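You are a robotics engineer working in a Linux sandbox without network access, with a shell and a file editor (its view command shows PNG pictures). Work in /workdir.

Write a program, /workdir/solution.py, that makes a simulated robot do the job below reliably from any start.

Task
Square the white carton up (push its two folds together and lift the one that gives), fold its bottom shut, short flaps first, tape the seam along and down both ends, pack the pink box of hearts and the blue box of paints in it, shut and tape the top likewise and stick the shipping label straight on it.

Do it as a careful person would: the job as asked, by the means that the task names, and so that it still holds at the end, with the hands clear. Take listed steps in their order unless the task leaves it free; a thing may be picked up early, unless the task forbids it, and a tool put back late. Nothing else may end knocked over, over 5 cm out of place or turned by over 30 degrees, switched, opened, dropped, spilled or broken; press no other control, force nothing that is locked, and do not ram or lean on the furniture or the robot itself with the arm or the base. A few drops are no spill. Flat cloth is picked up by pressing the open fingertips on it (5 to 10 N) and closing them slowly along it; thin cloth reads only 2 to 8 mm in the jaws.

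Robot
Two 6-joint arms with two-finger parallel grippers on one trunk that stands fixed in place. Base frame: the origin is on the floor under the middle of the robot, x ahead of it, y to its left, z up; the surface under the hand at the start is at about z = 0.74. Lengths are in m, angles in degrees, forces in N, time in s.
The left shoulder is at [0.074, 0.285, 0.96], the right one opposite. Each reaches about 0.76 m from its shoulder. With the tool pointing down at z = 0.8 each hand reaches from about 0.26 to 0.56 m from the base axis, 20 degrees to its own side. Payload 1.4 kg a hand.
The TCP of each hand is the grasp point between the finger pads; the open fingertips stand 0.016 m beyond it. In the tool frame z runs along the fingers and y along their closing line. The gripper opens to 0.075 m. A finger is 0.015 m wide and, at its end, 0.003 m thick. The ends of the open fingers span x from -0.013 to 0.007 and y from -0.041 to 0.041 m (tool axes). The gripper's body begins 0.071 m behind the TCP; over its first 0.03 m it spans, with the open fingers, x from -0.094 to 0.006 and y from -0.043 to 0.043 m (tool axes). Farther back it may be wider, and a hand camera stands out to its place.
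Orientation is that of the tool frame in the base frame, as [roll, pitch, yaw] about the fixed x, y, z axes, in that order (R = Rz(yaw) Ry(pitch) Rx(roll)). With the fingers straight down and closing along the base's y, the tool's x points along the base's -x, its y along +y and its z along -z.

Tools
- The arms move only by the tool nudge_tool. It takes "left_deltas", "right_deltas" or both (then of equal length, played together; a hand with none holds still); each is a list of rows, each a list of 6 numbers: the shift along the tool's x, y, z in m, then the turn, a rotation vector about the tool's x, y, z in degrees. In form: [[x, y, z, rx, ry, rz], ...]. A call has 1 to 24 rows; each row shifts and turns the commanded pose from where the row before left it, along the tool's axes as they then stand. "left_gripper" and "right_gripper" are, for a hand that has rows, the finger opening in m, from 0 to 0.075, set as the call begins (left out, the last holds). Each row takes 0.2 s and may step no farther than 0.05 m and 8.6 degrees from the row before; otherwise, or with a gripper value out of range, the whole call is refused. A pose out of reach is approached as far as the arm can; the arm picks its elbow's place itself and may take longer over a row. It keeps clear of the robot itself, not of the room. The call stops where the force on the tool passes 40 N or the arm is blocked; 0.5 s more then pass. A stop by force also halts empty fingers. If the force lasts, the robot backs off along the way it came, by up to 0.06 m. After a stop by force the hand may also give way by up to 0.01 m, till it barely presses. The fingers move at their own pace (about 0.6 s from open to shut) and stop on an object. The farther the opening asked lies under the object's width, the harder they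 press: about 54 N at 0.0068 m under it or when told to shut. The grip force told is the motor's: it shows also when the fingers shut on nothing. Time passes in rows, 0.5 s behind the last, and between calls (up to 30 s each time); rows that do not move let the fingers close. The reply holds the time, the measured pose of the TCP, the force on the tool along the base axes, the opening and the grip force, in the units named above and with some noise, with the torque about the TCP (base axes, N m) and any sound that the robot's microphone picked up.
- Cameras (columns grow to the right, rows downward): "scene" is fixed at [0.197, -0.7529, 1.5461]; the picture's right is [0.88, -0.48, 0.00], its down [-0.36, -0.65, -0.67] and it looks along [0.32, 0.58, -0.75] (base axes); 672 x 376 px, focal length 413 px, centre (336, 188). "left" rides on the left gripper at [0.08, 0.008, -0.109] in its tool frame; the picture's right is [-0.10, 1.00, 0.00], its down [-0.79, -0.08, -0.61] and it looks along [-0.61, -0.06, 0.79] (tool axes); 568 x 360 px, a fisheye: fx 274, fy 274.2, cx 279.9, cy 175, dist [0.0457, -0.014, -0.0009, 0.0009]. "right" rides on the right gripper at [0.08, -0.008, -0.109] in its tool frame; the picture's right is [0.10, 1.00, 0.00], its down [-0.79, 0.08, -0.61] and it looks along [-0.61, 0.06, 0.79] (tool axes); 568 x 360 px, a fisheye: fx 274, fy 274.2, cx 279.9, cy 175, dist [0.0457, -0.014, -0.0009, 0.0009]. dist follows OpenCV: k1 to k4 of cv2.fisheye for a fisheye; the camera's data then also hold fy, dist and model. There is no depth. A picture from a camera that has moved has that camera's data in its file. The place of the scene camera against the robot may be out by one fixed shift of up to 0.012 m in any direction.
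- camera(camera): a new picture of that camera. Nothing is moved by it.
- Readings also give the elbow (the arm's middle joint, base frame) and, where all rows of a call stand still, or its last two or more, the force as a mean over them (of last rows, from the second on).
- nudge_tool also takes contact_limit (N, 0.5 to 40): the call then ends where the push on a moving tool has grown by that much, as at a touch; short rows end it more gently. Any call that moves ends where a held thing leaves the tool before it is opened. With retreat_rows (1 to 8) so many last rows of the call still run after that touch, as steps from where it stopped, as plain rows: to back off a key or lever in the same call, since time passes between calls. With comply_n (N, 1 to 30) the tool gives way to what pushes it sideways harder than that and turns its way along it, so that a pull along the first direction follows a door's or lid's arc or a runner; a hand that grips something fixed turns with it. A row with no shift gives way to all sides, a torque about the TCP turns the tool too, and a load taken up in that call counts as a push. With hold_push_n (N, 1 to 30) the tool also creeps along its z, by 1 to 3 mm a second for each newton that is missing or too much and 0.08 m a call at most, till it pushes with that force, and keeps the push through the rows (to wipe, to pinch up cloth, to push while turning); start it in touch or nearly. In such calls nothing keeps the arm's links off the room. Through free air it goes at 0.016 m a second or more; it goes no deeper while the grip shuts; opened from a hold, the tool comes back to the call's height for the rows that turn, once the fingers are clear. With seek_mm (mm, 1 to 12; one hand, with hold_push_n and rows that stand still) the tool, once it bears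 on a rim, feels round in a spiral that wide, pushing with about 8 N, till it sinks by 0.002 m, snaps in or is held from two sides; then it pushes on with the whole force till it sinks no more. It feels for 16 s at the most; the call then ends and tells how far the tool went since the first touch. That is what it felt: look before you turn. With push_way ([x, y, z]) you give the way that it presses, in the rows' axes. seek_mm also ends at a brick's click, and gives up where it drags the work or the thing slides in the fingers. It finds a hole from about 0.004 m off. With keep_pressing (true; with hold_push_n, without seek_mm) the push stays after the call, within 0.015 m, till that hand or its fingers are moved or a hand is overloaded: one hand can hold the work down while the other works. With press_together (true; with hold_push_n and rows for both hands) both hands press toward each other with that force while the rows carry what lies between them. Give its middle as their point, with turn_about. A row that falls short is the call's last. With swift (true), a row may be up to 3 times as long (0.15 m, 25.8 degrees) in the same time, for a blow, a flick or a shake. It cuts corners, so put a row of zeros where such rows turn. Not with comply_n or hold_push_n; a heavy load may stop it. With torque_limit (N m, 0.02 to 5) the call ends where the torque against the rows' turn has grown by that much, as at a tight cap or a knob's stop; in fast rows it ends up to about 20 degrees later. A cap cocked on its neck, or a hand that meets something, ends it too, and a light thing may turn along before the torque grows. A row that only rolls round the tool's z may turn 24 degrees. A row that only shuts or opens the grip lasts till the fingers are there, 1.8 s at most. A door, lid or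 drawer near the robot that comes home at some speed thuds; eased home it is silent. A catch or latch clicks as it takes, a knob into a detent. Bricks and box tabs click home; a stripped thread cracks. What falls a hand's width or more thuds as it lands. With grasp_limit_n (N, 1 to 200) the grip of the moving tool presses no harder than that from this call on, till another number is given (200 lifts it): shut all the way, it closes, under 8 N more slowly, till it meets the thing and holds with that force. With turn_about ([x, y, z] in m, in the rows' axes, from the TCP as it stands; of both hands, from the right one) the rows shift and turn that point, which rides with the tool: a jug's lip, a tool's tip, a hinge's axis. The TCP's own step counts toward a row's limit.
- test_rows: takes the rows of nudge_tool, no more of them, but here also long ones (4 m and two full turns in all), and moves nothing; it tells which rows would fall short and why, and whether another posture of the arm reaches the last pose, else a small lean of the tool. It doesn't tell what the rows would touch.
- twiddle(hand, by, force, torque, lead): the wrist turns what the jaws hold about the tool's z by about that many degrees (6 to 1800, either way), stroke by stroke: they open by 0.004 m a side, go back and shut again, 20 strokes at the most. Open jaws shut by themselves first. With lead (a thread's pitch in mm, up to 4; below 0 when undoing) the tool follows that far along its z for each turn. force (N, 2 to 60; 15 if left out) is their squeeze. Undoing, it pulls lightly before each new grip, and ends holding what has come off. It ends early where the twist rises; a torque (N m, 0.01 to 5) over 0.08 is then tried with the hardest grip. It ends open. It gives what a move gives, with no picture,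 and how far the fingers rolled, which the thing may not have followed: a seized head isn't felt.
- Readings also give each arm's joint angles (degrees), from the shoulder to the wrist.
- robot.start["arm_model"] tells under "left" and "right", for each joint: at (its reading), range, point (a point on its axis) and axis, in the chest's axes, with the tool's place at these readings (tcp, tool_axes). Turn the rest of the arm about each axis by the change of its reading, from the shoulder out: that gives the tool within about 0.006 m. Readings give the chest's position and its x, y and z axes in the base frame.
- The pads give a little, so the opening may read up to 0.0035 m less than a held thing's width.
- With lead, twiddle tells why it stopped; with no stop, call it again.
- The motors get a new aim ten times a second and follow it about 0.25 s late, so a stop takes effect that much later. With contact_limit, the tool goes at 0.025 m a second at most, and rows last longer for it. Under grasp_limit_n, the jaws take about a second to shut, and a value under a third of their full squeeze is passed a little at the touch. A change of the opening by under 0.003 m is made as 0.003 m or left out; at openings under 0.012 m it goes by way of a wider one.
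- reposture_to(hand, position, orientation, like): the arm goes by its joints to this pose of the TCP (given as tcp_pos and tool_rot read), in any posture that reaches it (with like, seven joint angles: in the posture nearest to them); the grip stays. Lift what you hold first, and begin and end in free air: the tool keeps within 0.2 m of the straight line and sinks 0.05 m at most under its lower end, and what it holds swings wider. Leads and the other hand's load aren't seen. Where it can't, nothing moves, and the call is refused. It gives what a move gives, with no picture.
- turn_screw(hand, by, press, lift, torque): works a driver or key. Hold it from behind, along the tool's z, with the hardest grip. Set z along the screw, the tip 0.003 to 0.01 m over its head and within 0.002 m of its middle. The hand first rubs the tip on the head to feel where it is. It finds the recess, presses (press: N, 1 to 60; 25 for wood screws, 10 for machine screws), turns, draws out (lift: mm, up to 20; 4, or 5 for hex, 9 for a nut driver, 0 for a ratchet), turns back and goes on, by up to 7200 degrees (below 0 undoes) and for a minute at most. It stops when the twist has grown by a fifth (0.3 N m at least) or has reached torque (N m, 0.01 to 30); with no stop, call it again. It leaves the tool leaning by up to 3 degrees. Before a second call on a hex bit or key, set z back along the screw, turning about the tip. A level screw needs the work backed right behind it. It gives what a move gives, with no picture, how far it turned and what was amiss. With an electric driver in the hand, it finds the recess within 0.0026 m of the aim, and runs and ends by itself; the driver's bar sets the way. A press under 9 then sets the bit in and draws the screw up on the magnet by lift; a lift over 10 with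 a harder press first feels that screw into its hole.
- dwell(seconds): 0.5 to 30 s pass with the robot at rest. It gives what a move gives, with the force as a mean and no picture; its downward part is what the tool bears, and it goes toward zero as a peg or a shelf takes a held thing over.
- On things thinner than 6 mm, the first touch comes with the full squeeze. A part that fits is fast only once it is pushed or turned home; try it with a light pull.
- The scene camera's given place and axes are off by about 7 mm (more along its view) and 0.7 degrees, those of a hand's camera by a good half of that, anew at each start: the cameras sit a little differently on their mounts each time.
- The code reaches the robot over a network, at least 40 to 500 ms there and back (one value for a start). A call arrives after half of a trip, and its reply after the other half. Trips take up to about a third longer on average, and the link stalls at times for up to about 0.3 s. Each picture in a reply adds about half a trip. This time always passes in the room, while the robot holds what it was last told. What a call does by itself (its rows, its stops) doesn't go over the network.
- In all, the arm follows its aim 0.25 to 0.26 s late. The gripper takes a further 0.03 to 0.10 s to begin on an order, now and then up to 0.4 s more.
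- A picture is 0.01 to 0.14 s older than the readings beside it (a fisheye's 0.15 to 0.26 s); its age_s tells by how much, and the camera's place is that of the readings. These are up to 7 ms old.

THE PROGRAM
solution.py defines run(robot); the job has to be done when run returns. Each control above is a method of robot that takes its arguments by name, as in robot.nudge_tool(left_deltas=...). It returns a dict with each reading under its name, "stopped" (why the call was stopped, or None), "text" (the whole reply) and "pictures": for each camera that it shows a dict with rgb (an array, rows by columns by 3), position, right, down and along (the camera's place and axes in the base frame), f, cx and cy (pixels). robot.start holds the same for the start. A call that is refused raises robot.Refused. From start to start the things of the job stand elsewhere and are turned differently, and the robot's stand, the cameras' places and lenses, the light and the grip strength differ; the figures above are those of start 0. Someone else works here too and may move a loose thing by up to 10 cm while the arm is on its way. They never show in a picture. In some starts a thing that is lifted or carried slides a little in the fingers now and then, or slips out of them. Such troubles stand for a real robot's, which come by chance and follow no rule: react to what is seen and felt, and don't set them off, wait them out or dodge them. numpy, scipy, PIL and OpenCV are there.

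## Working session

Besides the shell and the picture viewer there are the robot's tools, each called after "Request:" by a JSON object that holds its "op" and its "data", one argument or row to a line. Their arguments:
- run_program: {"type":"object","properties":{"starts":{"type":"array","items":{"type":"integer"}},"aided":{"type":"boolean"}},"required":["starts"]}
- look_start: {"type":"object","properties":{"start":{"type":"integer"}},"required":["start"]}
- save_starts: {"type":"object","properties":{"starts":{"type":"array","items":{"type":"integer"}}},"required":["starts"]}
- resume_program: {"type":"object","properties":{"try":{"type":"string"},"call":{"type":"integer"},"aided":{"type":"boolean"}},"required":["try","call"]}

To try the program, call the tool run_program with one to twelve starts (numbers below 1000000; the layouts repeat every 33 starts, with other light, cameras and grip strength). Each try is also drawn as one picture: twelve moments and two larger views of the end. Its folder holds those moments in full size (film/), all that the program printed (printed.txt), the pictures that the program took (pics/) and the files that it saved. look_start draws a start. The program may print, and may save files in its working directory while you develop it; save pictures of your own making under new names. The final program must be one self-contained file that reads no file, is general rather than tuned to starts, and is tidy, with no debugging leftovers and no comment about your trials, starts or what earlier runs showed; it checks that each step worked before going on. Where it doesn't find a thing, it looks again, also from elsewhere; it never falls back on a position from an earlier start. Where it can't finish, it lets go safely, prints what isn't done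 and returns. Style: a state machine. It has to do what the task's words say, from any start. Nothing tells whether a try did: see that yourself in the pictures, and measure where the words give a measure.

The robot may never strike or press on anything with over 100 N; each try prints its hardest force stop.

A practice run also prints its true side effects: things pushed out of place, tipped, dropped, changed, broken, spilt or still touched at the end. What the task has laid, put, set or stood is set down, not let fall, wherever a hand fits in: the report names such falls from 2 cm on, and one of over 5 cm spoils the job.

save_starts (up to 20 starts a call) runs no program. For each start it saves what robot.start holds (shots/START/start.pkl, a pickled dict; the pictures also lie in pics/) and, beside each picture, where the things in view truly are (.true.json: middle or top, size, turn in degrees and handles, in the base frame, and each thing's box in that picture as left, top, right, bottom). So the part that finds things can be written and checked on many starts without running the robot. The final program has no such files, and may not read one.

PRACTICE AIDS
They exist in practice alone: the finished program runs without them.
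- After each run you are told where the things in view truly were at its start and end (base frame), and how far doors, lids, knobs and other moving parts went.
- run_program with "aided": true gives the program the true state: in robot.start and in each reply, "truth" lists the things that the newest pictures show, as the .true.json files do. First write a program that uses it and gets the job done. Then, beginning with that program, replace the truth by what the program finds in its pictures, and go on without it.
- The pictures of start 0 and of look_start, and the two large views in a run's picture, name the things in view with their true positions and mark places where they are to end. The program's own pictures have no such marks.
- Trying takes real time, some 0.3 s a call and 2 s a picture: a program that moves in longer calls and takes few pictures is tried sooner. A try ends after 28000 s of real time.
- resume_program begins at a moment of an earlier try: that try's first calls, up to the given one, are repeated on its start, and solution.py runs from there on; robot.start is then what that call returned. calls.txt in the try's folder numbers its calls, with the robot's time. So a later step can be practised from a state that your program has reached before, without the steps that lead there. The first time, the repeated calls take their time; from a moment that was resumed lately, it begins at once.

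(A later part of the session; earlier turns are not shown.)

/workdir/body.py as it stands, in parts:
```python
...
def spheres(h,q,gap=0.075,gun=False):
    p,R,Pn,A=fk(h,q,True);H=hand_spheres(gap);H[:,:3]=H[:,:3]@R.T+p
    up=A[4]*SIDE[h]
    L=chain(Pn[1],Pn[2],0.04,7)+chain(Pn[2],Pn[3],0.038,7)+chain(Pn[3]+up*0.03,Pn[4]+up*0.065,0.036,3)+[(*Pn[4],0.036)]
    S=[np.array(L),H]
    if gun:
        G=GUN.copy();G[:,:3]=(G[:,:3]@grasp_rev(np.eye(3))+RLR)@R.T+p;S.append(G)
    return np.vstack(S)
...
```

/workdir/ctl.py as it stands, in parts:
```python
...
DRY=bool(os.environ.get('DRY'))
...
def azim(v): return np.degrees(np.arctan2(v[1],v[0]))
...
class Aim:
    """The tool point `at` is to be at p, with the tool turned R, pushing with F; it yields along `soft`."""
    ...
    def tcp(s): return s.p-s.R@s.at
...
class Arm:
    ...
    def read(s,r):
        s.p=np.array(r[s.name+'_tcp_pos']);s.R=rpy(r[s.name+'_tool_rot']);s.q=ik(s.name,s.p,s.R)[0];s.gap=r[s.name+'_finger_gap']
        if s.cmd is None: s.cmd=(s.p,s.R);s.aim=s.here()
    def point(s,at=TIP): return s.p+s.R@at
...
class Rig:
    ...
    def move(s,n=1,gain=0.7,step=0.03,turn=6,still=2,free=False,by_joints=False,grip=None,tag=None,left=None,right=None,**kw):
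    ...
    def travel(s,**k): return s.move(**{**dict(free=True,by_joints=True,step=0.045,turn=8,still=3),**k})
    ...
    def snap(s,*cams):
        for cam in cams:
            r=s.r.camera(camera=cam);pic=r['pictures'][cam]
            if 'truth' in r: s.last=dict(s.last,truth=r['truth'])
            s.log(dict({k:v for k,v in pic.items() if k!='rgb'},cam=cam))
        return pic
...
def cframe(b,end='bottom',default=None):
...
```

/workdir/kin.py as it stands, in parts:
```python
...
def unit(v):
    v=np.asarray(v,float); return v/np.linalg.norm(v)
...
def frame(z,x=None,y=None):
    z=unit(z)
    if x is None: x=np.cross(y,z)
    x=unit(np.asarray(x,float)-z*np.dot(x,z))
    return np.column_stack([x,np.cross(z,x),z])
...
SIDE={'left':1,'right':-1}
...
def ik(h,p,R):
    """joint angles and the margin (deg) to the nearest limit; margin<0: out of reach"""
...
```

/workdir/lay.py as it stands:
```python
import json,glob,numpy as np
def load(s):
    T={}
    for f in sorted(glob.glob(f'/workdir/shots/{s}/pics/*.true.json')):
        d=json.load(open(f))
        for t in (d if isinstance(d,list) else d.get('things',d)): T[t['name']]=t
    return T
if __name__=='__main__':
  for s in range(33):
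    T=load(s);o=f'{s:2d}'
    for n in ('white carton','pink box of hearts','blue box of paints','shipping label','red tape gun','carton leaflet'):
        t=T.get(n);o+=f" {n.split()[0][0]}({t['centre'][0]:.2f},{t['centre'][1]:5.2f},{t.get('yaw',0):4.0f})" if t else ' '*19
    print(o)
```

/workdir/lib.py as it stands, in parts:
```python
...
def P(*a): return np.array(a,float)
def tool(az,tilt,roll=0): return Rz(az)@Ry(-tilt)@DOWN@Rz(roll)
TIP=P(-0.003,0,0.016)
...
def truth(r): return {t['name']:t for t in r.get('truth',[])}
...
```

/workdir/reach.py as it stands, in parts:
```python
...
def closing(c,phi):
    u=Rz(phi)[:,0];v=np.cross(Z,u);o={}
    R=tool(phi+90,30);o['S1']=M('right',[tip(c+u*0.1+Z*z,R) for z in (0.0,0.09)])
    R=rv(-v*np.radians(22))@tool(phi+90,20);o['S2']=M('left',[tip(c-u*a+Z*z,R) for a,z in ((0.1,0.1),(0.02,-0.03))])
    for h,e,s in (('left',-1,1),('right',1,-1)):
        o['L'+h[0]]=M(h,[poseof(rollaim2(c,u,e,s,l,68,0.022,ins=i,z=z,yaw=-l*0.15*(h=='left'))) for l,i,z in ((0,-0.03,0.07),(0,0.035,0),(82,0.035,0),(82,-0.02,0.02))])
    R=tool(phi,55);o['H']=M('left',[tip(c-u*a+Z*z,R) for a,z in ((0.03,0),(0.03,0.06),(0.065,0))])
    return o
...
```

```bash
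cd /workdir; cat exp.py; cat runs/050_start18/solution.py; cat body.py
```

```text
from lib import *
def mkvb(c,yaw,g=0.045):
    u=Rz(yaw)[:,0]
    def vb(th,Ft=4,Fr=5,back=0):
        t=np.radians(th);tau=np.radians(min(45,90-th/2))
        bb=g*np.sin(tau)/np.sin(t);a=g*np.cos(tau)+bb*np.cos(t)
        C=P(0.102+0.14*np.cos(t),0.004+0.14*np.sin(t))
        m=C+(P(-a,0)-bb*P(np.cos(t),np.sin(t)))/2
        R=tool(yaw+180,np.degrees(tau),90)
        F=Ft*(-np.sin(t)*u+np.cos(t)*Z)-Fr*(np.cos(t)*u+np.sin(t)*Z)
        return loaded('right',tip(c+u*m[0]+Z*m[1]-back*R[:,2],R),F)
    return vb
def cpose(b):
    t=truth(b.last)['white carton'];return P(t['centre'][0],t['centre'][1],0.74),t['yaw']
def theta(b):
    T=truth(b.last)
    return 180-T['white carton back wall']['now'] if 'white carton back wall' in T else T['white carton left wall']['now']
def square(b,c,yaw):
    u=Rz(yaw)[:,0]
    RL=tool(yaw,38,-90);RR=tool(yaw+180,20)
    L=lambda du,z: tip(c+u*du+Z*z,RL)
    Rr=lambda du,z: tip(c+u*du+Z*z,RR)
    b.go(left=L(-0.125,0.06),right=Rr(0.26,0.08),grip={'left':0.0,'right':0.06})
    b.go(left=L(-0.115,0.0),right=Rr(0.258,0.003),still=3,step=0.02,tag='down')
    for F in (3,10,22):
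        b.go(left=loaded('left',L(-0.115,0.0),u*max(0,F-2)-Z*8),right=loaded('right',Rr(0.235,0.0),-u*F-Z*1),step=0.01,tag=F)
    for z in (0.01,0.02,0.03,0.04,0.05,0.06):
        b.go(right=loaded('right',Rr(0.235,z),-u*F),step=0.01,tag=z)
        if theta(b)>8: break
    for a,F in ((25,16),(40,10),(55,5),(70,3),(85,2)):
        r=0.125;s,cs=np.sin(np.radians(a)),np.cos(np.radians(a))
        b.go(left=loaded('left',L(-0.12,0.0),-Z*8),right=loaded('right',Rr(0.085+r*cs+0.015,r*s),-(u*cs+Z*s)*F),step=0.01,tag=a)
    return L,Rr
def grasp_rev(G,al):
    a=np.radians(al);gx,gz=G[:,0],G[:,2]
    return frame(-gz*np.cos(a)+gx*np.sin(a),x=gx*np.cos(a)+gz*np.sin(a))
def gunframe(d,gam):
    g=np.radians(gam);gx=-Z*np.cos(g)-d*np.sin(g);gy=-d*np.cos(g)+Z*np.sin(g)
    return np.column_stack([gx,gy,np.cross(gx,gy)])
def jway(b,h,*poses,n=8):
    q0=ik(h,*b.cmd[h])[0];out=[]
    for p in poses:
        q1=ik(h,*p)[0] if isinstance(p,tuple) else np.asarray(p,float)
        out+=[fk(h,q0+(q1-q0)*i/n) for i in range(1,n+1)];q0=q1
    return out
def gun(b):
    t=truth(b.last).get('red tape gun');return t and (t['centre'],t['yaw'],t['tilt'],t.get('handles'))
RLR=grasp_rev(np.eye(3),20).T@P(0.219,-0.029,0)
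CG=RLR*0.45
def gunat(p,d,gam,F=P(0,0,0),W=5.5):
    G=gunframe(d,gam);R=grasp_rev(G,20);pose=(p-R@RLR,R)
    q,m=ik('right',*pose)
    Wr=np.r_[F+W*Z,np.cross(R@RLR,F)+np.cross(R@CG,W*Z)]
    return fk('right',q+np.degrees(jac('right',q).T@Wr/KP))
def roller(b):
    p,R=b.pose('right');return p+R@RLR
def arc(h,d,a,r,R,F=0,hand=None):
    a=np.radians(a);pose=tip(h+r*(np.sin(a)*d+np.cos(a)*Z),R)
    return loaded(hand,pose,F*(np.cos(a)*d-np.sin(a)*Z)) if F else pose
SH={'left':P(0.06,0.3,0.96),'right':P(0.06,-0.3,0.96)}
def radial(h,p,tilt,roll=0,daz=0):
    d=np.asarray(p)-SH[h];return tool(np.degrees(np.arctan2(d[1],d[0]))+daz,tilt,roll)
def cframe(b,end='bottom'):
    "centre of the rim, unit vector along the seam (left wall -> right wall), across (front -> back)"
    T=truth(b.last);g={k:T.get(f'white carton {k} {end} flap') for k in ('front','back','left','right')}
    pv={k:P(*t['pivot']) for k,t in g.items() if t}
    if 'front' in pv and 'back' in pv: c=(pv['front']+pv['back'])/2
    else: c=(pv['left']+pv['right'])/2+0.004*Z
    u=unit(P(*(g['back'] or g['front'])['axis'])*[1,1,0])
    if u[0]<0: u=-u
    return c,u,np.cross(Z,u)
def foldpair(b,c,e,half,path,tilt=32,off=P(0,0,0),tag='f'):
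    "left hand works on the flap at c+e*half, right hand on the opposite one"
    H={'left':(c+e*half+off,-e),'right':(c-e*half-off,e)}
    R={h:radial(h,H[h][0],tilt) for h in H}
    at=lambda h,i,z: tip(H[h][0]+H[h][1]*i+Z*z,R[h])
    b.go(**{h:jway(b,h,at(h,-0.04,0.10),at(h,-0.035,0.05),n=5) for h in H},grip={h:0.0 for h in H},tag=tag+'pre')
    b.fix(**{h:at(h,-0.03,0.05) for h in H},n=1,tag=tag+'fix')
    for i,z in path:
        b.go(**{h:at(h,i,z) for h in H},step=0.015,tag=(tag,i,z))
    return at
DRY=bool(os.environ.get('DRY'))
def azim(v): return np.degrees(np.arctan2(v[1],v[0]))
def push(b,h,hinge,d,R,a0=-30,a1=118,r=0.05,tag='p',F=3):
    b.go(**{h:jway(b,h,arc(hinge,d,min(a0,-20),0.10,R),n=5)+[arc(hinge,d,a0,0.058,R)]},grip={h:0.0})
    b.fix(**{h:arc(hinge,d,a0,0.056,R)},n=1,tag=tag+'pre')
    for A in np.array_split(np.arange(a0+10,a1+1,10),4):
        b.go(**{h:[arc(hinge,d,a,r,R,F if a>15 else 0,h) for a in A]},step=0.015,tag=(tag,A[-1]))
    b.go(**{h:[arc(hinge,d,a,r,R) for a in (90,60,30)]+[arc(hinge,d,10,0.10,R)]},tag=tag+'rel')
def stop(b,h,hinge,d,R,out=0.012,gap=0.0,tag='stop'):
    b.go(**{h:jway(b,h,tip(hinge-d*0.05+Z*0.10,R),n=5)+[tip(hinge-d*0.04-Z*0.012,R)]},grip={h:gap})
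    b.fix(**{h:tip(hinge-d*out-Z*0.015,R)},n=2,tag=tag)
def track(b,h,poses,at=TIP,cap=0.04,gain=0.8,tag=None,other=None,off=None):
    "follow poses with integral action on the measured tip"
    off=np.zeros(3) if off is None else off
    for k,f in enumerate(poses):
        p,R=f() if callable(f) else f
        b.go(**{h:(p+off,R)},step=0.015,still=1)
        p,R=f() if callable(f) else f
        off=off+gain*(p+R@at-b.tip(h,at));off*=min(1,cap/max(1e-6,np.linalg.norm(off)))
        if tag: b.rep((tag,k,off.round(3).tolist()))
    return off
OTHER={'left':'right','right':'left'}
def padpush(b,h,hinge,d,R,a1,gap=0.06,r=0.05,F=6.5,Fh=2.5,tag='p',approach=True):
    AT=TIP+P(0,np.sign(-d@R[:,1])*gap/2,0);o=OTHER[h]
    def at(a,r,F=0):
        a=np.radians(a);pose=tip(hinge+r*(np.sin(a)*d+np.cos(a)*Z),R,AT)
        return loaded(h,pose,F*(np.cos(a)*d-np.sin(a)*Z),AT)
    pre=tip(hinge-d*0.025+Z*0.053,R,AT)
    if approach: b.go(**{h:jway(b,h,(pre[0]+Z*0.05,R),n=5)+[pre]},grip={h:gap})
    else: b.go(**{h:pre},grip={h:gap})
    b.fix(**{h:pre},n=1,tag=tag+'pre')
    hold=b.cmd[o];base=b.pose(o)
    def hp(a):
        p,Rr=loaded(o,base,-d*Fh*np.clip(min(a/15,np.cos(np.radians(a))*1.2),0,1))
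        return hold[0]+p-base[0],Rr@base[1].T@hold[1]
    for A in np.array_split(np.linspace(0,a1,int(a1/9)),4):
        b.go(**{h:[at(a,r+0.003*(a<20),F*min(1,0.3+a/30)) for a in A],o:[hp(a) for a in A]},step=0.015,tag=(tag,round(A[-1])))
        print('      i,z',((b.tip(h,AT)-hinge)@d).round(3),(b.tip(h,AT)-hinge)[2].round(3))
    p=b.tip(h,AT)
    b.go(**{h:[tip(p+Z*0.02,R,AT),tip(p*[1,1,0]+Z*(hinge[2]+0.06),R,AT)],o:[hold,hold]},tag=tag+'rel')
def pinchflap(b,h,p,R,tag='pinch'):
    b.go(**{h:jway(b,h,tip(p+Z*0.07,R),n=5)+[tip(p,R)]},grip={h:0.06})
    b.fix(**{h:tip(p,R)},n=1)
    b.grip(**{h:0.0});b.go(**{h:(b.cmd[h][0]-Z*0.012,b.cmd[h][1])},tag=tag)
def pad(R,d,gap): return TIP+P(0,np.sign(-d@R[:,1])*gap/2,0)
def rollaim(c,u,e,s,lam,tilt,g,ins=0.04,ip=0.016,z=0,F=0):
    "e: end (-1 near, +1 far); s: side (-1 front, +1 back); the inner finger's straight edge lies on the end wall"
    v=np.cross(Z,u);R0=tool(azim(-e*u),tilt);R=rv(u*s*np.radians(lam))@R0
    sy=np.sign(-s*v@R0[:,1]);d=ins/np.sin(np.radians(tilt))
    at=P(0.007,sy*g/2,0.016-d);th=np.interp(d,[0,0.03,0.068],[0.003,0.007,0.019])
    return Aim(c+e*u*0.1+s*v*(0.071-ip)+Z*(z-0.002+th*np.sin(np.radians(lam))),R,at,-Z*F)
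def poseof(a): return tip(a.p,a.R,a.at)
def rollaim2(c,u,e,s,lam,tilt,g,ins=0.04,ip=0.014,z=0,F=0,yaw=0):
    "as rollaim, but rolling about the fingers' own axis"
    v=np.cross(Z,u);R0=tool(azim(-e*u)+yaw*e*s,tilt);R=rv(R0[:,2]*-e*s*np.radians(lam))@R0
    sy=np.sign(-s*v@R0[:,1]);d=ins/np.sin(np.radians(tilt))
    at=P(0.007,sy*g/2,0.016-d);th=np.interp(d,[0,0.03,0.068],[0.003,0.007,0.019])
    return Aim(c+e*u*0.1+s*v*(0.071-ip)+Z*(z-0.002+th*np.sin(np.radians(lam))),R,at,-Z*F)
def gaim(p,d,gam,F=(0,0,0),soft=()): return Aim(p,grasp_rev(gunframe(d,gam),20),RLR,F,soft,W=4.5,cg=CG)
def takegun(b):
    G=Rz(21);H=P(0.373,-0.513,0.769);R=grasp_rev(G,20);H=H+0.01*G[:,0]
    b.go(right=jway(b,'right',(H+Z*0.1,R)),grip={'right':0.06})
    servo(b,2,right=Aim(H+Z*0.04,R,P(0,0,0)),reset=['right'])
    servo(b,2,right=Aim(H-Z*0.002,R,P(0,0,0)))
    print(b.grip(right=0.0,grasp_limit_n=200),b.pose('right')[0],gun(b))
    servo(b,1,right=Aim(H+Z*0.1,R,P(0,0,0),W=4.5,cg=CG),reset=['right'])
def grep(b,tag,c,u):
    p=roller(b)-c;v=np.cross(Z,u);G=b.pose('right')[1]@grasp_rev(np.eye(3),20).T
    q=b.q('right');tau=KP*np.radians(ik('right',*b.cmd['right'])[0]-q);J=jac('right',q);R=b.pose('right')[1]
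    tau=tau-J.T@np.r_[4.5*Z,np.cross(R@CG,4.5*Z)]
    Jp=J[:3]+np.cross(J[3:].T,R@RLR).T;w=1/np.array([0.4,1.5,1.2,0.15,0.1,0.1])
    F=np.linalg.lstsq(Jp.T*w[:,None],tau*w,rcond=None)[0]
    print(f"#{b.n} {tag} rol u{p@u*1e3:.0f} v{p@v*1e3:.0f} z{p[2]*1e3:.0f} g{np.degrees(np.arctan2(G[:,0]@u,-G[2,0])):.0f} F u{F@u:.1f} v{F@v:.1f} z{F[2]:.1f}",brief(b.last))
import sys; sys.path.insert(0,'/workdir')
from ctl import *
def run(robot):
    b=Rig(robot,('048_start18',159));r=b.right;l=b.left
    c=P(0.394,-0.058,0.914);u=Rz(-87)[:,0];v=np.cross(Z,u);d=-u;z0=c[2]
    A=lambda a,z,g,F=O3,soft=(): gaim(c+u*a+Z*z,d,g,F,soft)
    rol=lambda: np.array([u,v,Z])@(r.point(RLR)-c)
    W=[Aim(P(0.32,0.45,0.98),tool(25,40)),Aim(P(0.42,0.40,z0+0.24),tool(10,68)),Aim(P(0.44,0.10,z0+0.25),tool(-30,68)),Aim(c-v*0.03+Z*0.13,tool(-45,52,-20)),Aim(c-v*0.035+Z*0.02,tool(-43,35,-32))]
    b.travel(left=W[0],grip={'left':0.04})
    for a,g in ((-0.083,60),(-0.086,72)): b.move(right=A(a,0.015,g,d*1-Z*7,[Z]),gain=0.5,tag=a)
    b.travel(left=W[1:],tag='over')
    b.move(2,left=W[-1].by(-Z*0.02).but(F=-Z*16),gain=0.4,tag='hold')
    b.snap('scene')
    z0=rol()[2]
    for a in np.arange(-0.094,-0.132,-0.006):
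        b.move(right=A(a,z0,72,d*1-Z*5),gain=0,tag=round(a,3))
        if rol()[2]<z0-0.005: break
    a=rol()[0]
    for z in (-0.005,-0.02,-0.035,-0.05,-0.06): b.move(right=A(a,z,72,-Z*1.5+u*4.5,[u]),gain=0.4,tag=z);print(rol())
    b.snap('scene')
    b.move(right=A(rol()[0],-0.06,72),gain=0.3,tag='ease')
    b.travel(left=W[::-1],tag='away')
    b.travel(left=Aim(P(0.40,0.36,0.82),tool(-70,40)));b.snap('left')
    a=rol()[0]
    for g in (62,52,44,36,28):
        b.move(right=A(a-0.002,-0.06,g),gain=0.5,tag=g)
        if 'snap' in ''.join(b.heard): break
    b.move(right=A(a-0.02,-0.05,g),tag='off');b.move(right=A(a-0.02,0.06,g),tag='off')
    b.snap('left')
    b.travel(right=[A(0,0.07,10),A(0.2,0.05,-10)])
    G2=Rz(65);p2=P(0.36,-0.53,0.769);g=Aim(p2,grasp_rev(G2),O3)
    b.travel(right=g.by(Z*0.12));b.move(2,right=g.by(Z*0.012));r.weight=1;b.move(right=g,gain=0);r.weight=0
    b.grip(right=0.06);b.move(right=g.by(Z*0.1),free=True);print(gun(b))
    b.travel(left=Aim(P(0.40,0.10,0.94),tool(-85,55)),grip={'left':0.075});b.snap('left','scene')
from ctl import *
def chain(a,b,r,n): return [(*(np.asarray(a)+(np.asarray(b)-np.asarray(a))*t),r) for t in np.linspace(0,1,n)]
def hand_spheres(gap):
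    S=[]
    for s in (1,-1):
        S+=chain((0,s*(gap/2+0.002),0.011),(0,s*(gap/2+0.008),-0.055),0.008,7)+chain((-0.012,s*(gap/2+0.003),-0.002),(-0.065,s*(gap/2+0.008),-0.06),0.008,7)
        for x in (-0.012,-0.044,-0.076): S+=[(x,s*0.026,-0.086,0.021)]
    S+=chain((-0.044,0,-0.11),(-0.044,0,-0.17),0.036,3)+chain((0.01,0,-0.125),(0.07,0,-0.12),0.008,5)+[(0.087,0,-0.118,0.02)]
    return np.array(S)
GUN=np.array(chain((-0.28,0.029,0),(-0.18,0.029,0),0.02,5)+[(-0.107+0.026*np.cos(a),0.06+0.026*np.sin(a),0,0.034) for a in np.arange(6)*1.047]+chain((0,0,-0.014),(0,0,0.014),0.015,3)+[(-0.04,0.012,0,0.028)])
def spheres(h,q,gap=0.075,gun=False):
    p,R,Pn,A=fk(h,q,True);H=hand_spheres(gap);H[:,:3]=H[:,:3]@R.T+p
    up=A[4]*SIDE[h]
    L=chain(Pn[1],Pn[2],0.04,7)+chain(Pn[2],Pn[3],0.038,7)+chain(Pn[3]+up*0.03,Pn[4]+up*0.065,0.036,3)+[(*Pn[4],0.036)]
    S=[np.array(L),H]
    if gun:
        G=GUN.copy();G[:,:3]=(G[:,:3]@grasp_rev(np.eye(3))+RLR)@R.T+p;S.append(G)
    return np.vstack(S)
def gap_between(a,b):
    d=np.linalg.norm(a[:,None,:3]-b[None,:,:3],axis=2)-a[:,None,3]-b[None,:,3];i=np.unravel_index(d.argmin(),d.shape)
    return d.min(),i
```

View /workdir/start0/pics/000_scene.png

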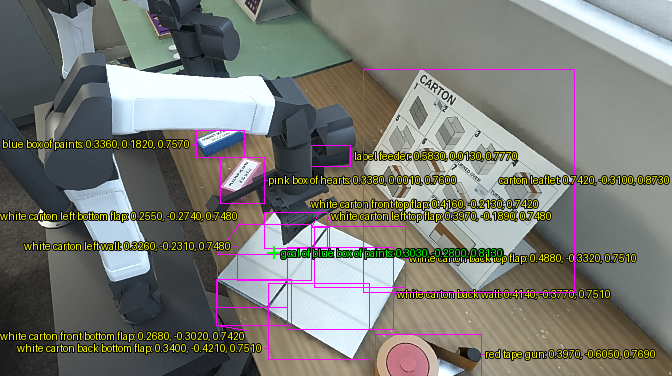

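```bash
cd /workdir; ls runs/050_start18/pics | tail -5; cat lp; cat mont.py; cat dry.py; cat pr
```

```text
242_left.png
253_left.json
253_left.png
254_scene.json
254_scene.png
#!/bin/bash
# montage of the last $1 pictures of the last run
d=$(ls runs | tail -1); n=$1; shift; python3 mont.py $(ls runs/$d/pics/*.png | tail -$n) "$@"
import sys,cv2,numpy as np,glob,os
def mont(files,out,cols=2,scale=1.0,rot=False,crop=None):
    ims=[]
    for f in files:
        im=cv2.imread(f)
        if crop: im=im[crop[1]:crop[3],crop[0]:crop[2]]
        if rot and 'scene' not in f: im=im[::-1,::-1].copy()
        im=cv2.resize(im,None,fx=scale,fy=scale,interpolation=cv2.INTER_CUBIC if scale>1 else cv2.INTER_AREA)
        cv2.putText(im,os.path.basename(f)[:-4],(4,14),0,0.5,(0,255,255),1)
        ims.append(im)
    H=max(i.shape[0] for i in ims);W=max(i.shape[1] for i in ims)
    ims=[cv2.copyMakeBorder(i,0,H-i.shape[0],0,W-i.shape[1],0) for i in ims]
    while len(ims)%cols: ims.append(np.zeros_like(ims[0]))
    cv2.imwrite(out,np.vstack([np.hstack(ims[i:i+cols]) for i in range(0,len(ims),cols)]))
if __name__=='__main__':
    import argparse
    a=argparse.ArgumentParser();a.add_argument('f',nargs='+');a.add_argument('-c',type=int,default=2);a.add_argument('-s',type=float,default=1);a.add_argument('-r',action='store_true');a.add_argument('-o',default='/workdir/v/m.png');a.add_argument('-k',default=None)
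    a=a.parse_args();mont(a.f,a.o,a.c,a.s,a.r,[int(x) for x in a.k.split(',')] if a.k else None)
"dry run of solution.py on a robot that follows its rows exactly (truth stays as it is)"
import sys,os,pickle,numpy as np,runpy,io,contextlib
sys.path.insert(0,'/workdir')
from kin import *
os.environ['DRY']='1'
import lib
class Mock:
    class Refused(Exception): pass
    def __init__(s,start): s.start=start;s.last=dict(start);s.pose=None
    def sync(s,b): s.last=dict(b.last);s.pose=dict(b.cmd)
    def nudge_tool(s,**a):
        for h in SIDE:
            p,R=s.pose[h]
            for r in a.get(h+'_deltas',[]): p=p+R@r[:3];R=R@rv(np.radians(r[3:]))
            s.pose[h]=(p,R);q=ik(h,p,R)[0]
            s.last.update({h+'_tcp_pos':list(p),h+'_tool_rot':list(Rot.from_matrix(R).as_euler('xyz',degrees=True)),h+'_joint angles':list(np.insert(q,2,0))})
            if h+'_gripper' in a: s.last[h+'_finger_gap']=a[h+'_gripper']
        s.last.update(stopped=None,text='time_s');return dict(s.last)
    def dwell(s,seconds): return dict(s.last)
    def camera(s,camera): return {'pictures':{camera:{}}}
init=lib.Bot.__init__
def init2(s,robot,*a,**k): init(s,robot,*a,**k);robot.sync(s)
lib.Bot.__init__=init2
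lib.Bot.log=lambda s,pic=None: setattr(s,'n',s.n+1)
import ctl
rinit=ctl.Rig.__init__
def rinit2(s,robot,*a,**k):
    rinit(s,robot,*a,**k);robot.last=dict(s.last);robot.pose={h:x.cmd for h,x in s.arms.items()}
ctl.Rig.__init__=rinit2
ctl.Rig.log=lambda s,pic=None: setattr(s,'n',s.n+1)
st=pickle.load(open(f'shots/{sys.argv[1] if len(sys.argv)>1 else 18}/start.pkl','rb'))
from lay import load
st['truth']=list(load(int(sys.argv[1]) if len(sys.argv)>1 else 18).values())
out=io.StringIO()
try:
    with contextlib.redirect_stdout(out): runpy.run_path('solution.py')['run'](Mock(st))
    print('dry ok')
except Exception as e:
    import traceback;print(out.getvalue()[-300:]);print(''.join(traceback.format_exception(e)[-4:]))
#!/bin/bash
# printed text of the last run (or run $3), lines $1..$2
d=${3:-$(ls runs | tail -1)}; sed -n "${1:-1},${2:-999}p" runs/$d/printed.txt | sed 's/  */ /g; s/np.int64//g; s/hand out of reach, approached as far as the arm can//' | cut -c1-200
```

```bash
cd /workdir; ./lp 2 -c 2 -s 1.2; cat runs/032_start18/solution.py; cat runs/019_start18/solution.py; cat runs/017_start18/solution.py
```

```text
import sys; sys.path.insert(0,'/workdir')
from exp import *
def run(robot):
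    b=Bot(robot,('031_start18',49))
    fr=lambda: cframe(b) if not DRY else (P(0.398,-0.02,0.916),Rz(-50)[:,0],Rz(40)[:,0])
    c,u,v=fr();phi=azim(u)
    RL=rv(-v*np.radians(22))@tool(phi+90,20)
    padpush(b,'left',c-u*0.102-Z*0.004,u,RL,118,tag='near')
    c,u,v=fr();h=c-u*0.102-Z*0.004
    b.go(left=[tip(h-u*0.04+Z*0.05,RL),tip(h-u*0.03-Z*0.012,RL)],grip={'left':0.0})
    b.fix(left=tip(h-u*0.005-Z*0.015,RL),n=1,tag='stop')
    b.grip(right=0.06)
    c,u,v=fr()
    padpush(b,'right',c+u*0.102-Z*0.004,-u,tool(phi+90,28),118,tag='far',approach=False)
    b.snap('scene','right')
    c,u,v=fr();phi=azim(u)
    b.go(left=tip(h-u*0.04+Z*0.1,RL),right=tip(c-v*0.1+Z*0.11,tool(phi+90,35)))
    R=tool(phi,32)
    pinchflap(b,'left',c+v*0.072-u*0.02+Z*0.035,R)
    c,u,v=fr()
    RR=rv(u*np.radians(25))@tool(phi,20)
    padpush(b,'right',c-v*0.072+u*0.02,v,RR,97,F=8,Fh=3.5,tag='front')
    c,u,v=fr();h=c-v*0.072
    b.go(right=[tip(h-v*0.04+Z*0.06,RR),tip(h-v*0.03-Z*0.012,RR)],grip={'right':0.0})
    b.fix(right=tip(h-v*0.005-Z*0.015,RR),n=1,tag='stop')
    b.grip(left=0.06)
    c,u,v=fr()
    padpush(b,'left',c+v*0.072,-v,R,97,F=8,Fh=3.5,tag='back',approach=False)
    b.snap('scene','right','left')
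import sys; sys.path.insert(0,'/workdir')
from exp import *
def run(robot):
    b=Bot(robot,('018_start18',28))
    c,yaw=cpose(b);u=Rz(yaw)[:,0];w=Rz(yaw)[:,1]
    m=np.array(truth(b.last)['white carton back wall']['centre'])
    R=tool(yaw+90-15,86,90)
    b.go(left=(m-0.15*w+Z*0.015,R),right=(P(0.30,-0.42,0.96),tool(20,15)))
    b.go(left=(m-0.05*w+Z*0.01,R),step=0.015,tag='in')
    print(b.grip(left=0.0,tag='grip'))
    c,yaw=cpose(b);C0=Rz(yaw);p0=c+Z*0.072
    pc,Rc=b.pose('left')
    gp=C0.T@(pc-p0);gR=C0.T@Rc
    def hand(p,C): return (p+C@gp,C@gR)
    UP=np.column_stack([[1,0,0],[0,0,-1],[0,1,0]])
    def mid(t): return C0@rv(t*logR(C0.T@UP))
    T=P(0.40,-0.02,0.86)
    b.go(left=hand(p0+Z*0.05,C0),step=0.02,tag='lift')
    b.snap('scene')
    b.go(left=[hand(P(0.46,-0.08,0.89),mid(0.33)),hand(P(0.42,-0.03,0.91),mid(0.66)),hand(T+Z*0.035,UP)],step=0.02,turn=6,tag='turned')
    b.snap('scene')
    for z in (0.02,0.01,0,-0.01):
        b.go(left=hand(T+Z*z,UP),step=0.01,tag=z)
    b.snap('scene')
import sys; sys.path.insert(0,'/workdir')
from exp import *
def run(robot):
    b=Bot(robot)
    c,yaw=cpose(b);u=Rz(yaw)[:,0]
    m=c+0.07*u
    def at(p,z,az,F=0): return loaded('right',tip(P(p[0],p[1],z),tool(az,0)),-Z*F)
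    b.go(right=at(m,0.80,0))
    b.go(right=at(m,0.752,0,7),step=0.015,tag='press')
    b.go(right=at(m,0.752,20,7),turn=4,tag='turn')
    b.go(right=at(m+[0.08,0.02,0],0.752,4,7),step=0.015,turn=4,tag='drag')
    b.go(right=at(m+[0.08,0.02,0],0.83,4),tag='up')
    c,yaw=cpose(b);u=Rz(yaw)[:,0]
    L,Rr=square(b,c,yaw)
    for a in (100,110,120,130):
        r=0.115;s,cs=np.sin(np.radians(a)),np.cos(np.radians(a))
        RL=tool(yaw,55,-90)
        b.go(left=loaded('left',tip(c-0.12*u,RL),-Z*5),right=Rr(0.10+r*cs,r*s),step=0.01,tag=a)
    b.snap('scene')
    b.go(right=[Rr(0.08,0.12),Rr(0.15,0.13),Rr(0.2,0.2)],step=0.015,tag='rel')
    b.go(left=[L(-0.14,0.03),L(-0.2,0.12),L(-0.25,0.22)],tag='away')
    b.snap('scene')
```

View /workdir/v/m.png

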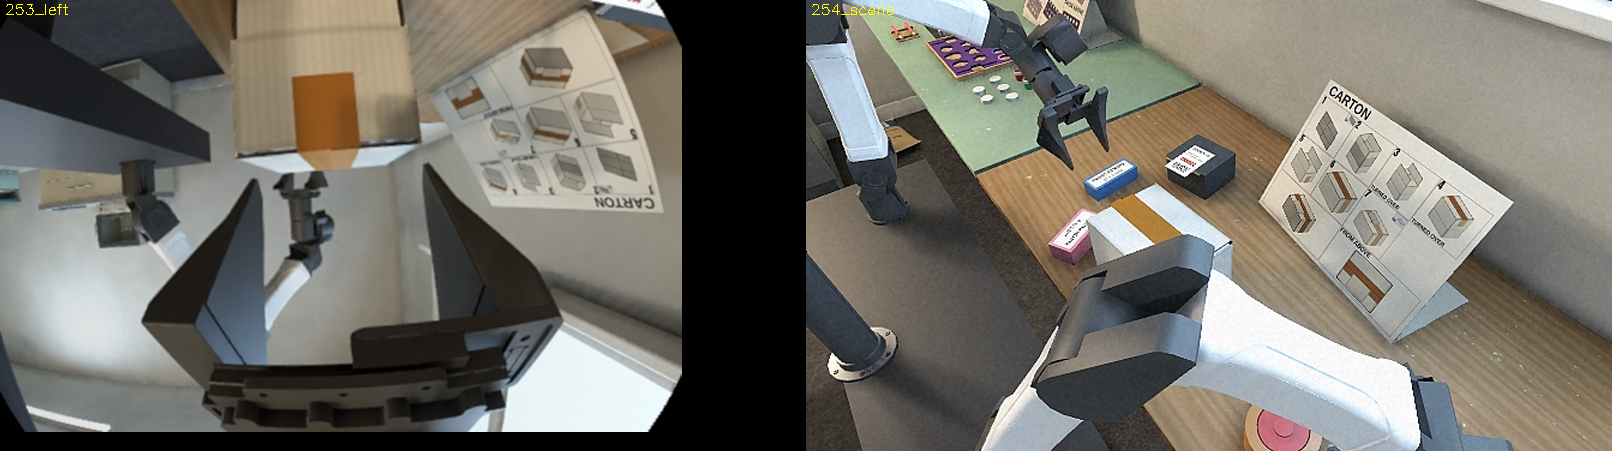

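```bash
cd /workdir
cat > solution.py <<'E'
import sys; sys.path.insert(0,'/workdir')
from ctl import *
def clamp(m,u,th,out=0.0,F=0,soft=False,beta=30):
    v=np.cross(Z,u);e=v*np.cos(np.radians(th))-Z*np.sin(np.radians(th));b=np.radians(beta);o={}
    for h,n in (('left',u),('right',-u)):
        R=frame(n*np.cos(b)+e*np.sin(b),x=e*np.cos(b)-n*np.sin(b))
        o[h]=Aim(m-n*(0.104+out),R,TIP,n*F+Z*0.35*(F>0),[n] if soft else ())
    return o
def ways(*a): return {h:[x[h] for x in a] for h in SIDE}
def quarter(b,m,u,m2,u2,top):
    b.travel(**clamp(m+Z*0.03,u,0,0.05),grip={'left':0.05,'right':0.05},tag='pre')
    b.move(2,**clamp(m,u,0,0.015),tag='near')
    b.move(**clamp(m,u,0,0.0,3),gain=0,tag='touch')
    b.move(**clamp(m,u,0,0.0,6),gain=0,tag='clamp')
    pl,pr=b.left.point(),b.right.point();w=np.linalg.norm(pl-pr)/2-0.104;print('w',w,(pl+pr)/2-m)
    mid=lambda t: (m*(1-t)+m2*t)*[1,1,0]+Z*top
    b.move(**clamp(mid(0),u,0,w,6),gain=0,tag='lift');b.snap('scene')
    b.move(**ways(*[clamp(mid(t),unit(u*(1-t)+u2*t),90*t,w,6) for t in np.linspace(0.1,1,10)]),gain=0,tag='turned');b.snap('scene')
    b.move(**clamp(m2+Z*0.015,u2,90,w,6),gain=0,tag='low')
    b.move(**clamp(m2-Z*0.005,u2,90,w,6),gain=0,tag='down')
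    b.move(**clamp(m2,u2,90,0.01),free=True,tag='ease')
    b.move(**ways(clamp(m2,u2,90,0.04),clamp(m2+Z*0.04,u2,60,0.06)),free=True,tag='off');b.snap('scene')
def run(robot):
    b=Rig(robot,('050_start18',202));r=b.right;l=b.left
    if not DRY: b.snap('scene')
    c,u,v=cframe(b,default=(P(0.40,-0.10,0.914),-86));print(c,azim(u))
    U=P(0,-1,0)
    b.travel(right=Aim(P(0.38,-0.36,0.93),tool(30,55,0)),left=Aim(P(0.40,0.14,0.94),tool(-60,70,0)))
    quarter(b,c-Z*0.055,u,P(0.43,-0.06,0.812),U,0.90)
    quarter(b,P(0.42,-0.06,0.812),U,P(0.39,-0.02,0.807),U,0.86)
    b.travel(right=Aim(P(0.30,-0.40,0.93),tool(0,20,0)),left=Aim(P(0.36,0.14,0.95),tool(-60,30,0)))
    b.snap('scene','left')
    for n,t in truth(b.last).items(): print(n,t['centre'],t['yaw'],t.get('now'))
E
python3 dry.py; python3 - <<'E'
import sys; sys.path.insert(0,'/workdir')
from ctl import *
from solution import clamp
for m,th in ((P(.4,-.1,.86),0),(P(.42,-.08,.9),45),(P(.43,-.06,.812),90),(P(.42,-.06,.812),0),(P(.39,-.02,.807),90)):
    o=clamp(m,P(0,-1,0),th)
    for h in o: print(h,th,*[np.round(x,1) for x in ik(h,o[h].tcp(),o[h].R)])
E
```

```text
[ 0.4   -0.1    0.914] -86.0

  File "/workdir/ctl.py", line 122, in travel
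    def travel(s,**k): return s.move(**{**dict(free=True,by_joints=True,step=0.045,turn=8,still=3),**k})
                              ~~~~~~^^^^^^^^^^^^^^^^^^^^^^^^^^^^^^^^^^^^^^^^^^^^^^^^^^^^^^^^^^^^^^^^^^^^
  File "/workdir/ctl.py", line 104, in move
    Q={h:[ik(h,*s.arms[h].cmd)[0]]+s.arms[h].commands(paths[h]) for h in ways};poses={h:[] for h in ways}
                                   ~~~~~~~~~~~~~~~~~~^^^^^^^^^^
  File "/workdir/ctl.py", line 50, in commands
    if margin<0: raise RuntimeError(f'!! reach {s.name} {margin:.1f} {q.round()} {a.p.round(3)}')
                 ^^^^^^^^^^^^^^^^^^^^^^^^^^^^^^^^^^^^^^^^^^^^^^^^^^^^^^^^^^^^^^^^^^^^^^^^^^^^^^^^
RuntimeError: !! reach left -0.9 [ 24.  33. 155. -89.  58. -71.] [0.429 0.068 0.876]

left 0 [  36.6   55.9  148.5 -114.5   66.6  -90. ] -26.5
right 0 [ -11.    60.9  158.  -129.    19.   -90. ] -41.0
left 45 [ 27.1  12.6 141.8 -37.9  52.5 -66. ] 33.2
right 45 [ -4.5   5.2 142.7  -6.7  27.  -97.1] 20.9
left 90 [ 17.8  34.7 112.3   5.1  34.4 -57.3] 32.4
right 90 [ -0.2  36.2 107.1  37.1  30.  -90.4] 27.6
left 0 [  26.9   69.8  142.5 -122.2   56.9  -90. ] -34.2
right 0 [  -0.3   72.9  147.5 -130.4   29.7  -90. ] -42.4
left 90 [ 13.4  28.4 124.2   5.5  32.6 -64.5] 30.6
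right 90 [  6.7  28.7 122.4  17.5  30.7 -76.8] 28.7
```

```bash
cd /workdir; python3 - <<'E'
import sys; sys.path.insert(0,'/workdir')
from ctl import *
from solution import clamp
U=P(0,-1,0)
def marg(m,th,beta):
    o=clamp(m,U,th,beta=beta);return [ik(h,o[h].tcp(),o[h].R)[1] for h in o]
for name,m0,m1,top in (('s1',P(.40,-.08,.86),P(.44,-.04,.812),.90),('s2',P(.44,-.04,.812),P(.39,-.02,.807),.86),('s2b',P(.48,-.02,.812),P(.39,-.02,.807),.86)):
  print(name)
  for beta in (15,22,30,38):
    row=[]
    for th0 in (0,10,20,30,40,50):
        M=[marg(m0,th0,beta),marg(m1,th0+90,beta)]+[marg((m0*(1-t)+m1*t)*[1,1,0]+Z*top,th0+90*t,beta) for t in np.linspace(0,1,7)]
        row.append('%4.0f/%-4.0f'%tuple(np.min(M,0)))
    print(beta,*row)
E
```

```text
s1
15  -24/-29   -15/-2     -6/-10     5/-14     9/-15     8/-26 
22  -27/-35   -17/-7     -5/11      9/-2     14/-15    -4/-30 
30  -30/-42   -17/-20    -3/8      13/-4     -1/-20   -23/-44 
38  -31/-49   -16/-28     0/-0      6/-7    -15/-26   -33/-43 
s2
15  -24/-26   -16/-10    -6/7       5/11     10/11      9/-1  
22  -28/-31   -18/-17    -7/0       6/19     16/9      10/-4  
30  -32/-36   -21/-22    -8/-5      8/14     15/5       0/-9  
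38  -34/-41   -22/-27    -7/-9     10/12      8/1      -8/-14 
s2b
15  -16/-16    -6/-4      5/10     11/12     10/11      9/-1  
22  -20/-21    -9/-8      3/6      17/19     16/9      10/-4  
30  -23/-25   -12/-12     2/3      17/18     15/5       0/-9  
38  -26/-29   -14/-16     1/1      18/15      8/1      -8/-14 
```

```bash
cd /workdir; cat > t1.py <<'E'
from body import *
U=P(0,-1,0)
def aim(m,u,th,beta):
    v=np.cross(Z,u);e=v*np.cos(np.radians(th))-Z*np.sin(np.radians(th));b=np.radians(beta);n=u
    return Aim(m-n*0.104,frame(n*np.cos(b)+e*np.sin(b),x=e*np.cos(b)-n*np.sin(b)))
res=[]
for az in (-90,-75,-60):
  u=Rz(az)[:,0]
  for m0,m1 in ((P(.40,-.08,.849),P(.40,-.04,.805)),(P(.40,-.08,.849),P(.44,-.08,.805))):
   for beta in (-25,-15,-8,0,8,15,25):
    for th0 in range(-180,180,15):
      for sg in (1,-1):
        M=[];C=[]
        for t,z in [(0,m0[2])]+[(t,0.90) for t in np.linspace(0,1,9)]+[(1,m1[2])]:
            ut=unit(U*(1-t)+u*t)
            a=aim((m0*(1-t)+m1*t)*[1,1,0]+Z*z,ut,th0+sg*180*t,beta);q,m=ik('left',a.tcp(),a.R);M.append(m)
            if m<0: break
            S=spheres('left',q,0.05);C.append((S[:,2]-S[:,3]).min()-0.74)
        else: res.append((min(min(M),min(C)*1000),round(min(M)),round(min(C)*1000),az,m1[0],beta,th0,sg))
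for r in sorted(res)[::-1][:15]: print(r[1:])
E
python3 t1.py
```

```text
(no output)
```

```bash
cd /workdir; cat > t1.py <<'E'
from body import *
U=P(0,-1,0)
def aim(m,u,th,beta):
    v=np.cross(Z,u);e=v*np.cos(np.radians(th))-Z*np.sin(np.radians(th));b=np.radians(beta);n=u
    return Aim(m-n*0.104,frame(n*np.cos(b)+e*np.sin(b),x=e*np.cos(b)-n*np.sin(b)))
for az in (-90,-70):
 for m in (P(.40,-.08,.85),P(.40,-.08,.90),P(.42,-.08,.805)):
  print(az,m)
  for beta in (-15,0,15,30):
    row=[]
    for th in range(-30,211,20):
        a=aim(m,Rz(az)[:,0],th,beta);q,mm=ik('left',a.tcp(),a.R);S=spheres('left',q,0.05)
        row.append('%4.0f/%-4.0f'%(mm,((S[:,2]-S[:,3]).min()-0.74)*1000))
    print('%3d'%beta,*row)
print(list(range(-30,211,20)))
E
python3 t1.py
```

```text
-90 [ 0.4  -0.08  0.85]
-15  -43/44    -44/56    -91/-5    -80/-5    -72/-3    -64/-24   -56/-32   -47/-24   -38/-3    -27/29    -16/60     -3/56     10/44  
  0  -18/30    -17/51    -15/65    -12/45     -8/21     -5/5      -2/0       1/5       2/21      2/45      1/65     -1/51     -3/30  
 15  -42/12    -32/47    -17/69      2/64     23/50     26/41     21/38     16/41     11/50      6/64      1/69   -113/-17   -61/-43 
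 30  -52/-13   -40/43    -20/74     10/79     29/82     41/80     35/79     27/80     21/82     -4/79    -51/38    -83/3    -110/-56 
-90 [ 0.4  -0.08  0.9 ]
-15  -43/94    -44/106   -94/45    -77/45    -68/47    -60/26    -51/18    -42/26    -32/47    -20/79     -8/110     5/106    12/94  
  0  -10/80     -9/101    -6/115    -2/95      2/71      5/55      8/50     10/55     10/71     10/95      8/115     6/101    -2/80  
 15  -36/62    -24/97     -6/119    16/114    31/100    26/91     21/88     16/91     11/100     6/114     1/119  -114/33    -61/7   
 30  -48/37    -33/93     -6/124    22/129    32/132    43/130    35/129    27/130    21/132   -11/129   -56/86    -88/47   -115/-15 
-90 [ 0.42  -0.08   0.805]
-15  -38/-1    -29/4     -84/-52   -81/-51   -71/-49   -63/-69   -55/-77   -46/-69   -37/-48   -27/-16   -16/15     -4/11      9/-1  
  0  -18/-15   -18/6     -17/20    -14/0     -11/-24    -7/-40    -4/-45    -2/-40    -0/-24     1/0       0/20     -1/6      -2/-15 
 15  -40/-33   -32/2     -20/24     -2/19     18/5      25/-4     21/-7     16/-4     11/5       6/19      1/24   -123/-64   -55/-89 
 30  -49/-58   -40/-2    -23/29      3/34     32/37     42/35     34/34     27/35     21/37    -12/34    -47/-1    -78/-29  -105/-80 
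-70 [ 0.4  -0.08  0.85]
-15  -14/44    -20/56    -34/60    -45/29    -51/-3    -54/-24   -53/-32   -51/-24   -47/-3    -41/29    -34/60    -26/56    -19/44  
  0  -38/30    -37/51    -34/65    -31/45    -27/21    -23/5     -20/0     -18/5     -17/21    -18/45    -19/65    -21/51    -24/30  
 15  -51/18    -44/47    -33/69    -17/64     -0/50     14/41     23/38     28/41     26/50     18/64      1/69    -20/47    -35/6   
 30  -56/-10   -44/43    -24/74      2/79     19/82     26/80     34/79     41/80     28/82     16/79      6/74    -39/6     -57/-50 
-70 [ 0.4  -0.08  0.9 ]
-15  -14/94    -10/106   -25/110   -37/79    -44/47    -46/26    -46/18    -43/26    -38/47    -32/79    -24/110   -15/106    -7/94  
  0  -29/80    -27/101   -23/115   -18/95    -13/71     -9/55     -6/50     -5/55     -5/71     -7/95     -9/115   -13/101   -16/80  
 15  -45/68    -35/97    -19/119     0/114    16/100    20/91     26/88     31/91     30/100    24/114    10/119   -13/97    -31/56  
 30  -52/40    -36/93    -10/124    16/129    22/132    30/130    38/129    41/130    28/132    16/129     6/124   -35/56    -56/-0  
-70 [ 0.42  -0.08   0.805]
-15  -15/-1    -22/11    -35/15    -45/-16   -51/-48   -53/-69   -53/-77   -50/-69   -46/-48   -41/-16   -35/15    -28/11    -20/-1  
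  0  -37/-15   -37/6     -36/20    -33/0     -30/-24   -27/-40   -24/-45   -22/-40   -20/-24   -20/0     -21/20    -22/6     -24/-15 
 15  -49/-27   -44/2     -35/24    -23/19     -9/5       4/-4     15/-7     21/-4     21/5      14/19     -1/24    -20/2     -34/-39 
 30  -53/-55   -44/-2    -29/29     -8/34     15/37     28/35     36/34     40/35     27/37     16/34      6/29    -39/-42   -54/-97 
[-30, -10, 10, 30, 50, 70, 90, 110, 130, 150, 170, 190, 210]
```

```bash
cd /workdir; python3 - <<'E'
s=open('solution.py').read()
s=s.replace("""    v=np.cross(Z,u);e=v*np.cos(np.radians(th))-Z*np.sin(np.radians(th));b=np.radians(beta);o={}
    for h,n in (('left',u),('right',-u)):
""","""    v=np.cross(Z,u);b=np.radians(beta);o={}
    for h,n,a in (('left',u,42+th),('right',-u,55+th/3)):
        e=v*np.cos(np.radians(a))-Z*np.sin(np.radians(a))
""").replace("beta=30","beta=28").replace("'right':0.05}","'right':0.0}").replace("clamp(m2+Z*0.04,u2,60,0.06)","clamp(m2+Z*0.03,u2,40,0.05)")
s=s.replace("tool(30,55,0)","tool(40,45,0)").replace("tool(-60,70,0)","tool(-65,60,0)")
open('solution.py','w').write(s)
E
python3 dry.py
```

```text
[ 0.4   -0.1    0.914] -86.0

  File "/workdir/ctl.py", line 122, in travel
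    def travel(s,**k): return s.move(**{**dict(free=True,by_joints=True,step=0.045,turn=8,still=3),**k})
                              ~~~~~~^^^^^^^^^^^^^^^^^^^^^^^^^^^^^^^^^^^^^^^^^^^^^^^^^^^^^^^^^^^^^^^^^^^^
  File "/workdir/ctl.py", line 104, in move
    Q={h:[ik(h,*s.arms[h].cmd)[0]]+s.arms[h].commands(paths[h]) for h in ways};poses={h:[] for h in ways}
                                   ~~~~~~~~~~~~~~~~~~^^^^^^^^^^
  File "/workdir/ctl.py", line 50, in commands
    if margin<0: raise RuntimeError(f'!! reach {s.name} {margin:.1f} {q.round()} {a.p.round(3)}')
                 ^^^^^^^^^^^^^^^^^^^^^^^^^^^^^^^^^^^^^^^^^^^^^^^^^^^^^^^^^^^^^^^^^^^^^^^^^^^^^^^^
RuntimeError: !! reach right -2.6 [ -21.   15.  118.   51.   30. -121.] [ 0.402 -0.283  0.893]
```

```bash
cd /workdir; python3 - <<'E'
s=open('solution.py').read()
s=s.replace("""    v=np.cross(Z,u);b=np.radians(beta);o={}
    for h,n,a in (('left',u,42+th),('right',-u,55+th/3)):
""","""    v=np.cross(Z,u);o={}
    for h,n,a,b in (('left',u,42+th,np.radians(beta)),('right',-u,50+th/4,np.radians(42))):
""").replace("""        o[h]=Aim(""","""        if h=='right': R=R@Rz(ROLL)
        o[h]=Aim(""").replace("def clamp","ROLL=25\ndef clamp")
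open('solution.py','w').write(s)
E
python3 - <<'E'
import sys; sys.path.insert(0,'/workdir')
from body import *
import solution as S
for roll in (-30,0,30):
  S.ROLL=roll
  for m,th,out in ((P(.4,-.1,.89),0,.05),(P(.4,-.1,.86),0,0),(P(.43,-.06,.812),90,0),(P(.42,-.06,.812),0,0),(P(.39,-.02,.807),90,0)):
    a=S.clamp(m,P(0,-1,0),th,out)['right'];q,mm=ik('right',a.tcp(),a.R);s=spheres('right',q,0)[18+28:]
    print(roll,q.round(),round(mm),'wall',((m[1]-0.1-out-s[:,1]-s[:,3])[-14:].min()*1000).round(),'table',((s[:,2]-s[:,3]).min()-.74).round(3))
E
```

```text
-30 [ -16.   -0.  145.   13.   34. -142.] -24 wall 8.0 table 0.183
-30 [  -4.    4.  154.  -14.   40. -125.] -7 wall 8.0 table 0.153
-30 [   5.   21.  132.    5.   44. -114.] 4 wall 8.0 table 0.096
-30 [   6.   22.  153.  -40.   46. -114.] 4 wall 8.0 table 0.105
-30 [  14.   16.  143.   -9.   48. -102.] 16 wall 8.0 table 0.091
0 [ -14.   -1.  141.   15.   34. -110.] 8 wall 10.0 table 0.147
0 [ -3.   2. 150. -10.  40. -93.] 25 wall 10.0 table 0.117
0 [  5.  22. 127.   9.  44. -83.] 35 wall 10.0 table 0.074
0 [  6.  19. 150. -33.  46. -84.] 25 wall 10.0 table 0.069
0 [ 13.  17. 138.  -5.  47. -72.] 37 wall 10.0 table 0.069
30 [-14.   2. 136.  18.  34. -79.] 32 wall 17.0 table 0.125
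30 [ -3.   4. 145.  -5.  40. -64.] 30 wall 17.0 table 0.095
30 [  4.  25. 121.  12.  43. -54.] 41 wall 17.0 table 0.069
30 [  5.  18. 145. -28.  45. -55.] 30 wall 17.0 table 0.047
30 [ 12.  20. 133.  -1.  47. -44.] 42 wall 17.0 table 0.064
```

```bash
cd /workdir; python3 dry.py
```

```text
 0 0] 0d F[1 2 -3] BW=92 Bb=90 Fb=90 Lb=90 Rb=90 |[0.328, -0.103, 0.861] y-86 t90
#231 off l e[0 0 0] 0d F[-1 0 0] r e[0 0 0] 0d F[0 1 -1] BW=92 Bb=90 Fb=90 Lb=90 Rb=90 |[0.328, -0.103, 0.861] y-86 t90
white carton [0.328, -0.103, 0.861] -86.0 None
pink box of hearts [0.339, 0.122, 0.76] 117.0 None

Traceback (most recent call last):
  File "/workdir/dry.py", line 36, in <module>
    with contextlib.redirect_stdout(out): runpy.run_path('solution.py')['run'](Mock(st))
                                          ~~~~~~~~~~~~~~~~~~~~~~~~~~~~~~~~~~~~^^^^^^^^^^
  File "solution.py", line 36, in run
    for n,t in truth(b.last).items(): print(n,t['centre'],t['yaw'],t.get('now'))
                                              ~^^^^^^^^^^
KeyError: 'centre'
```

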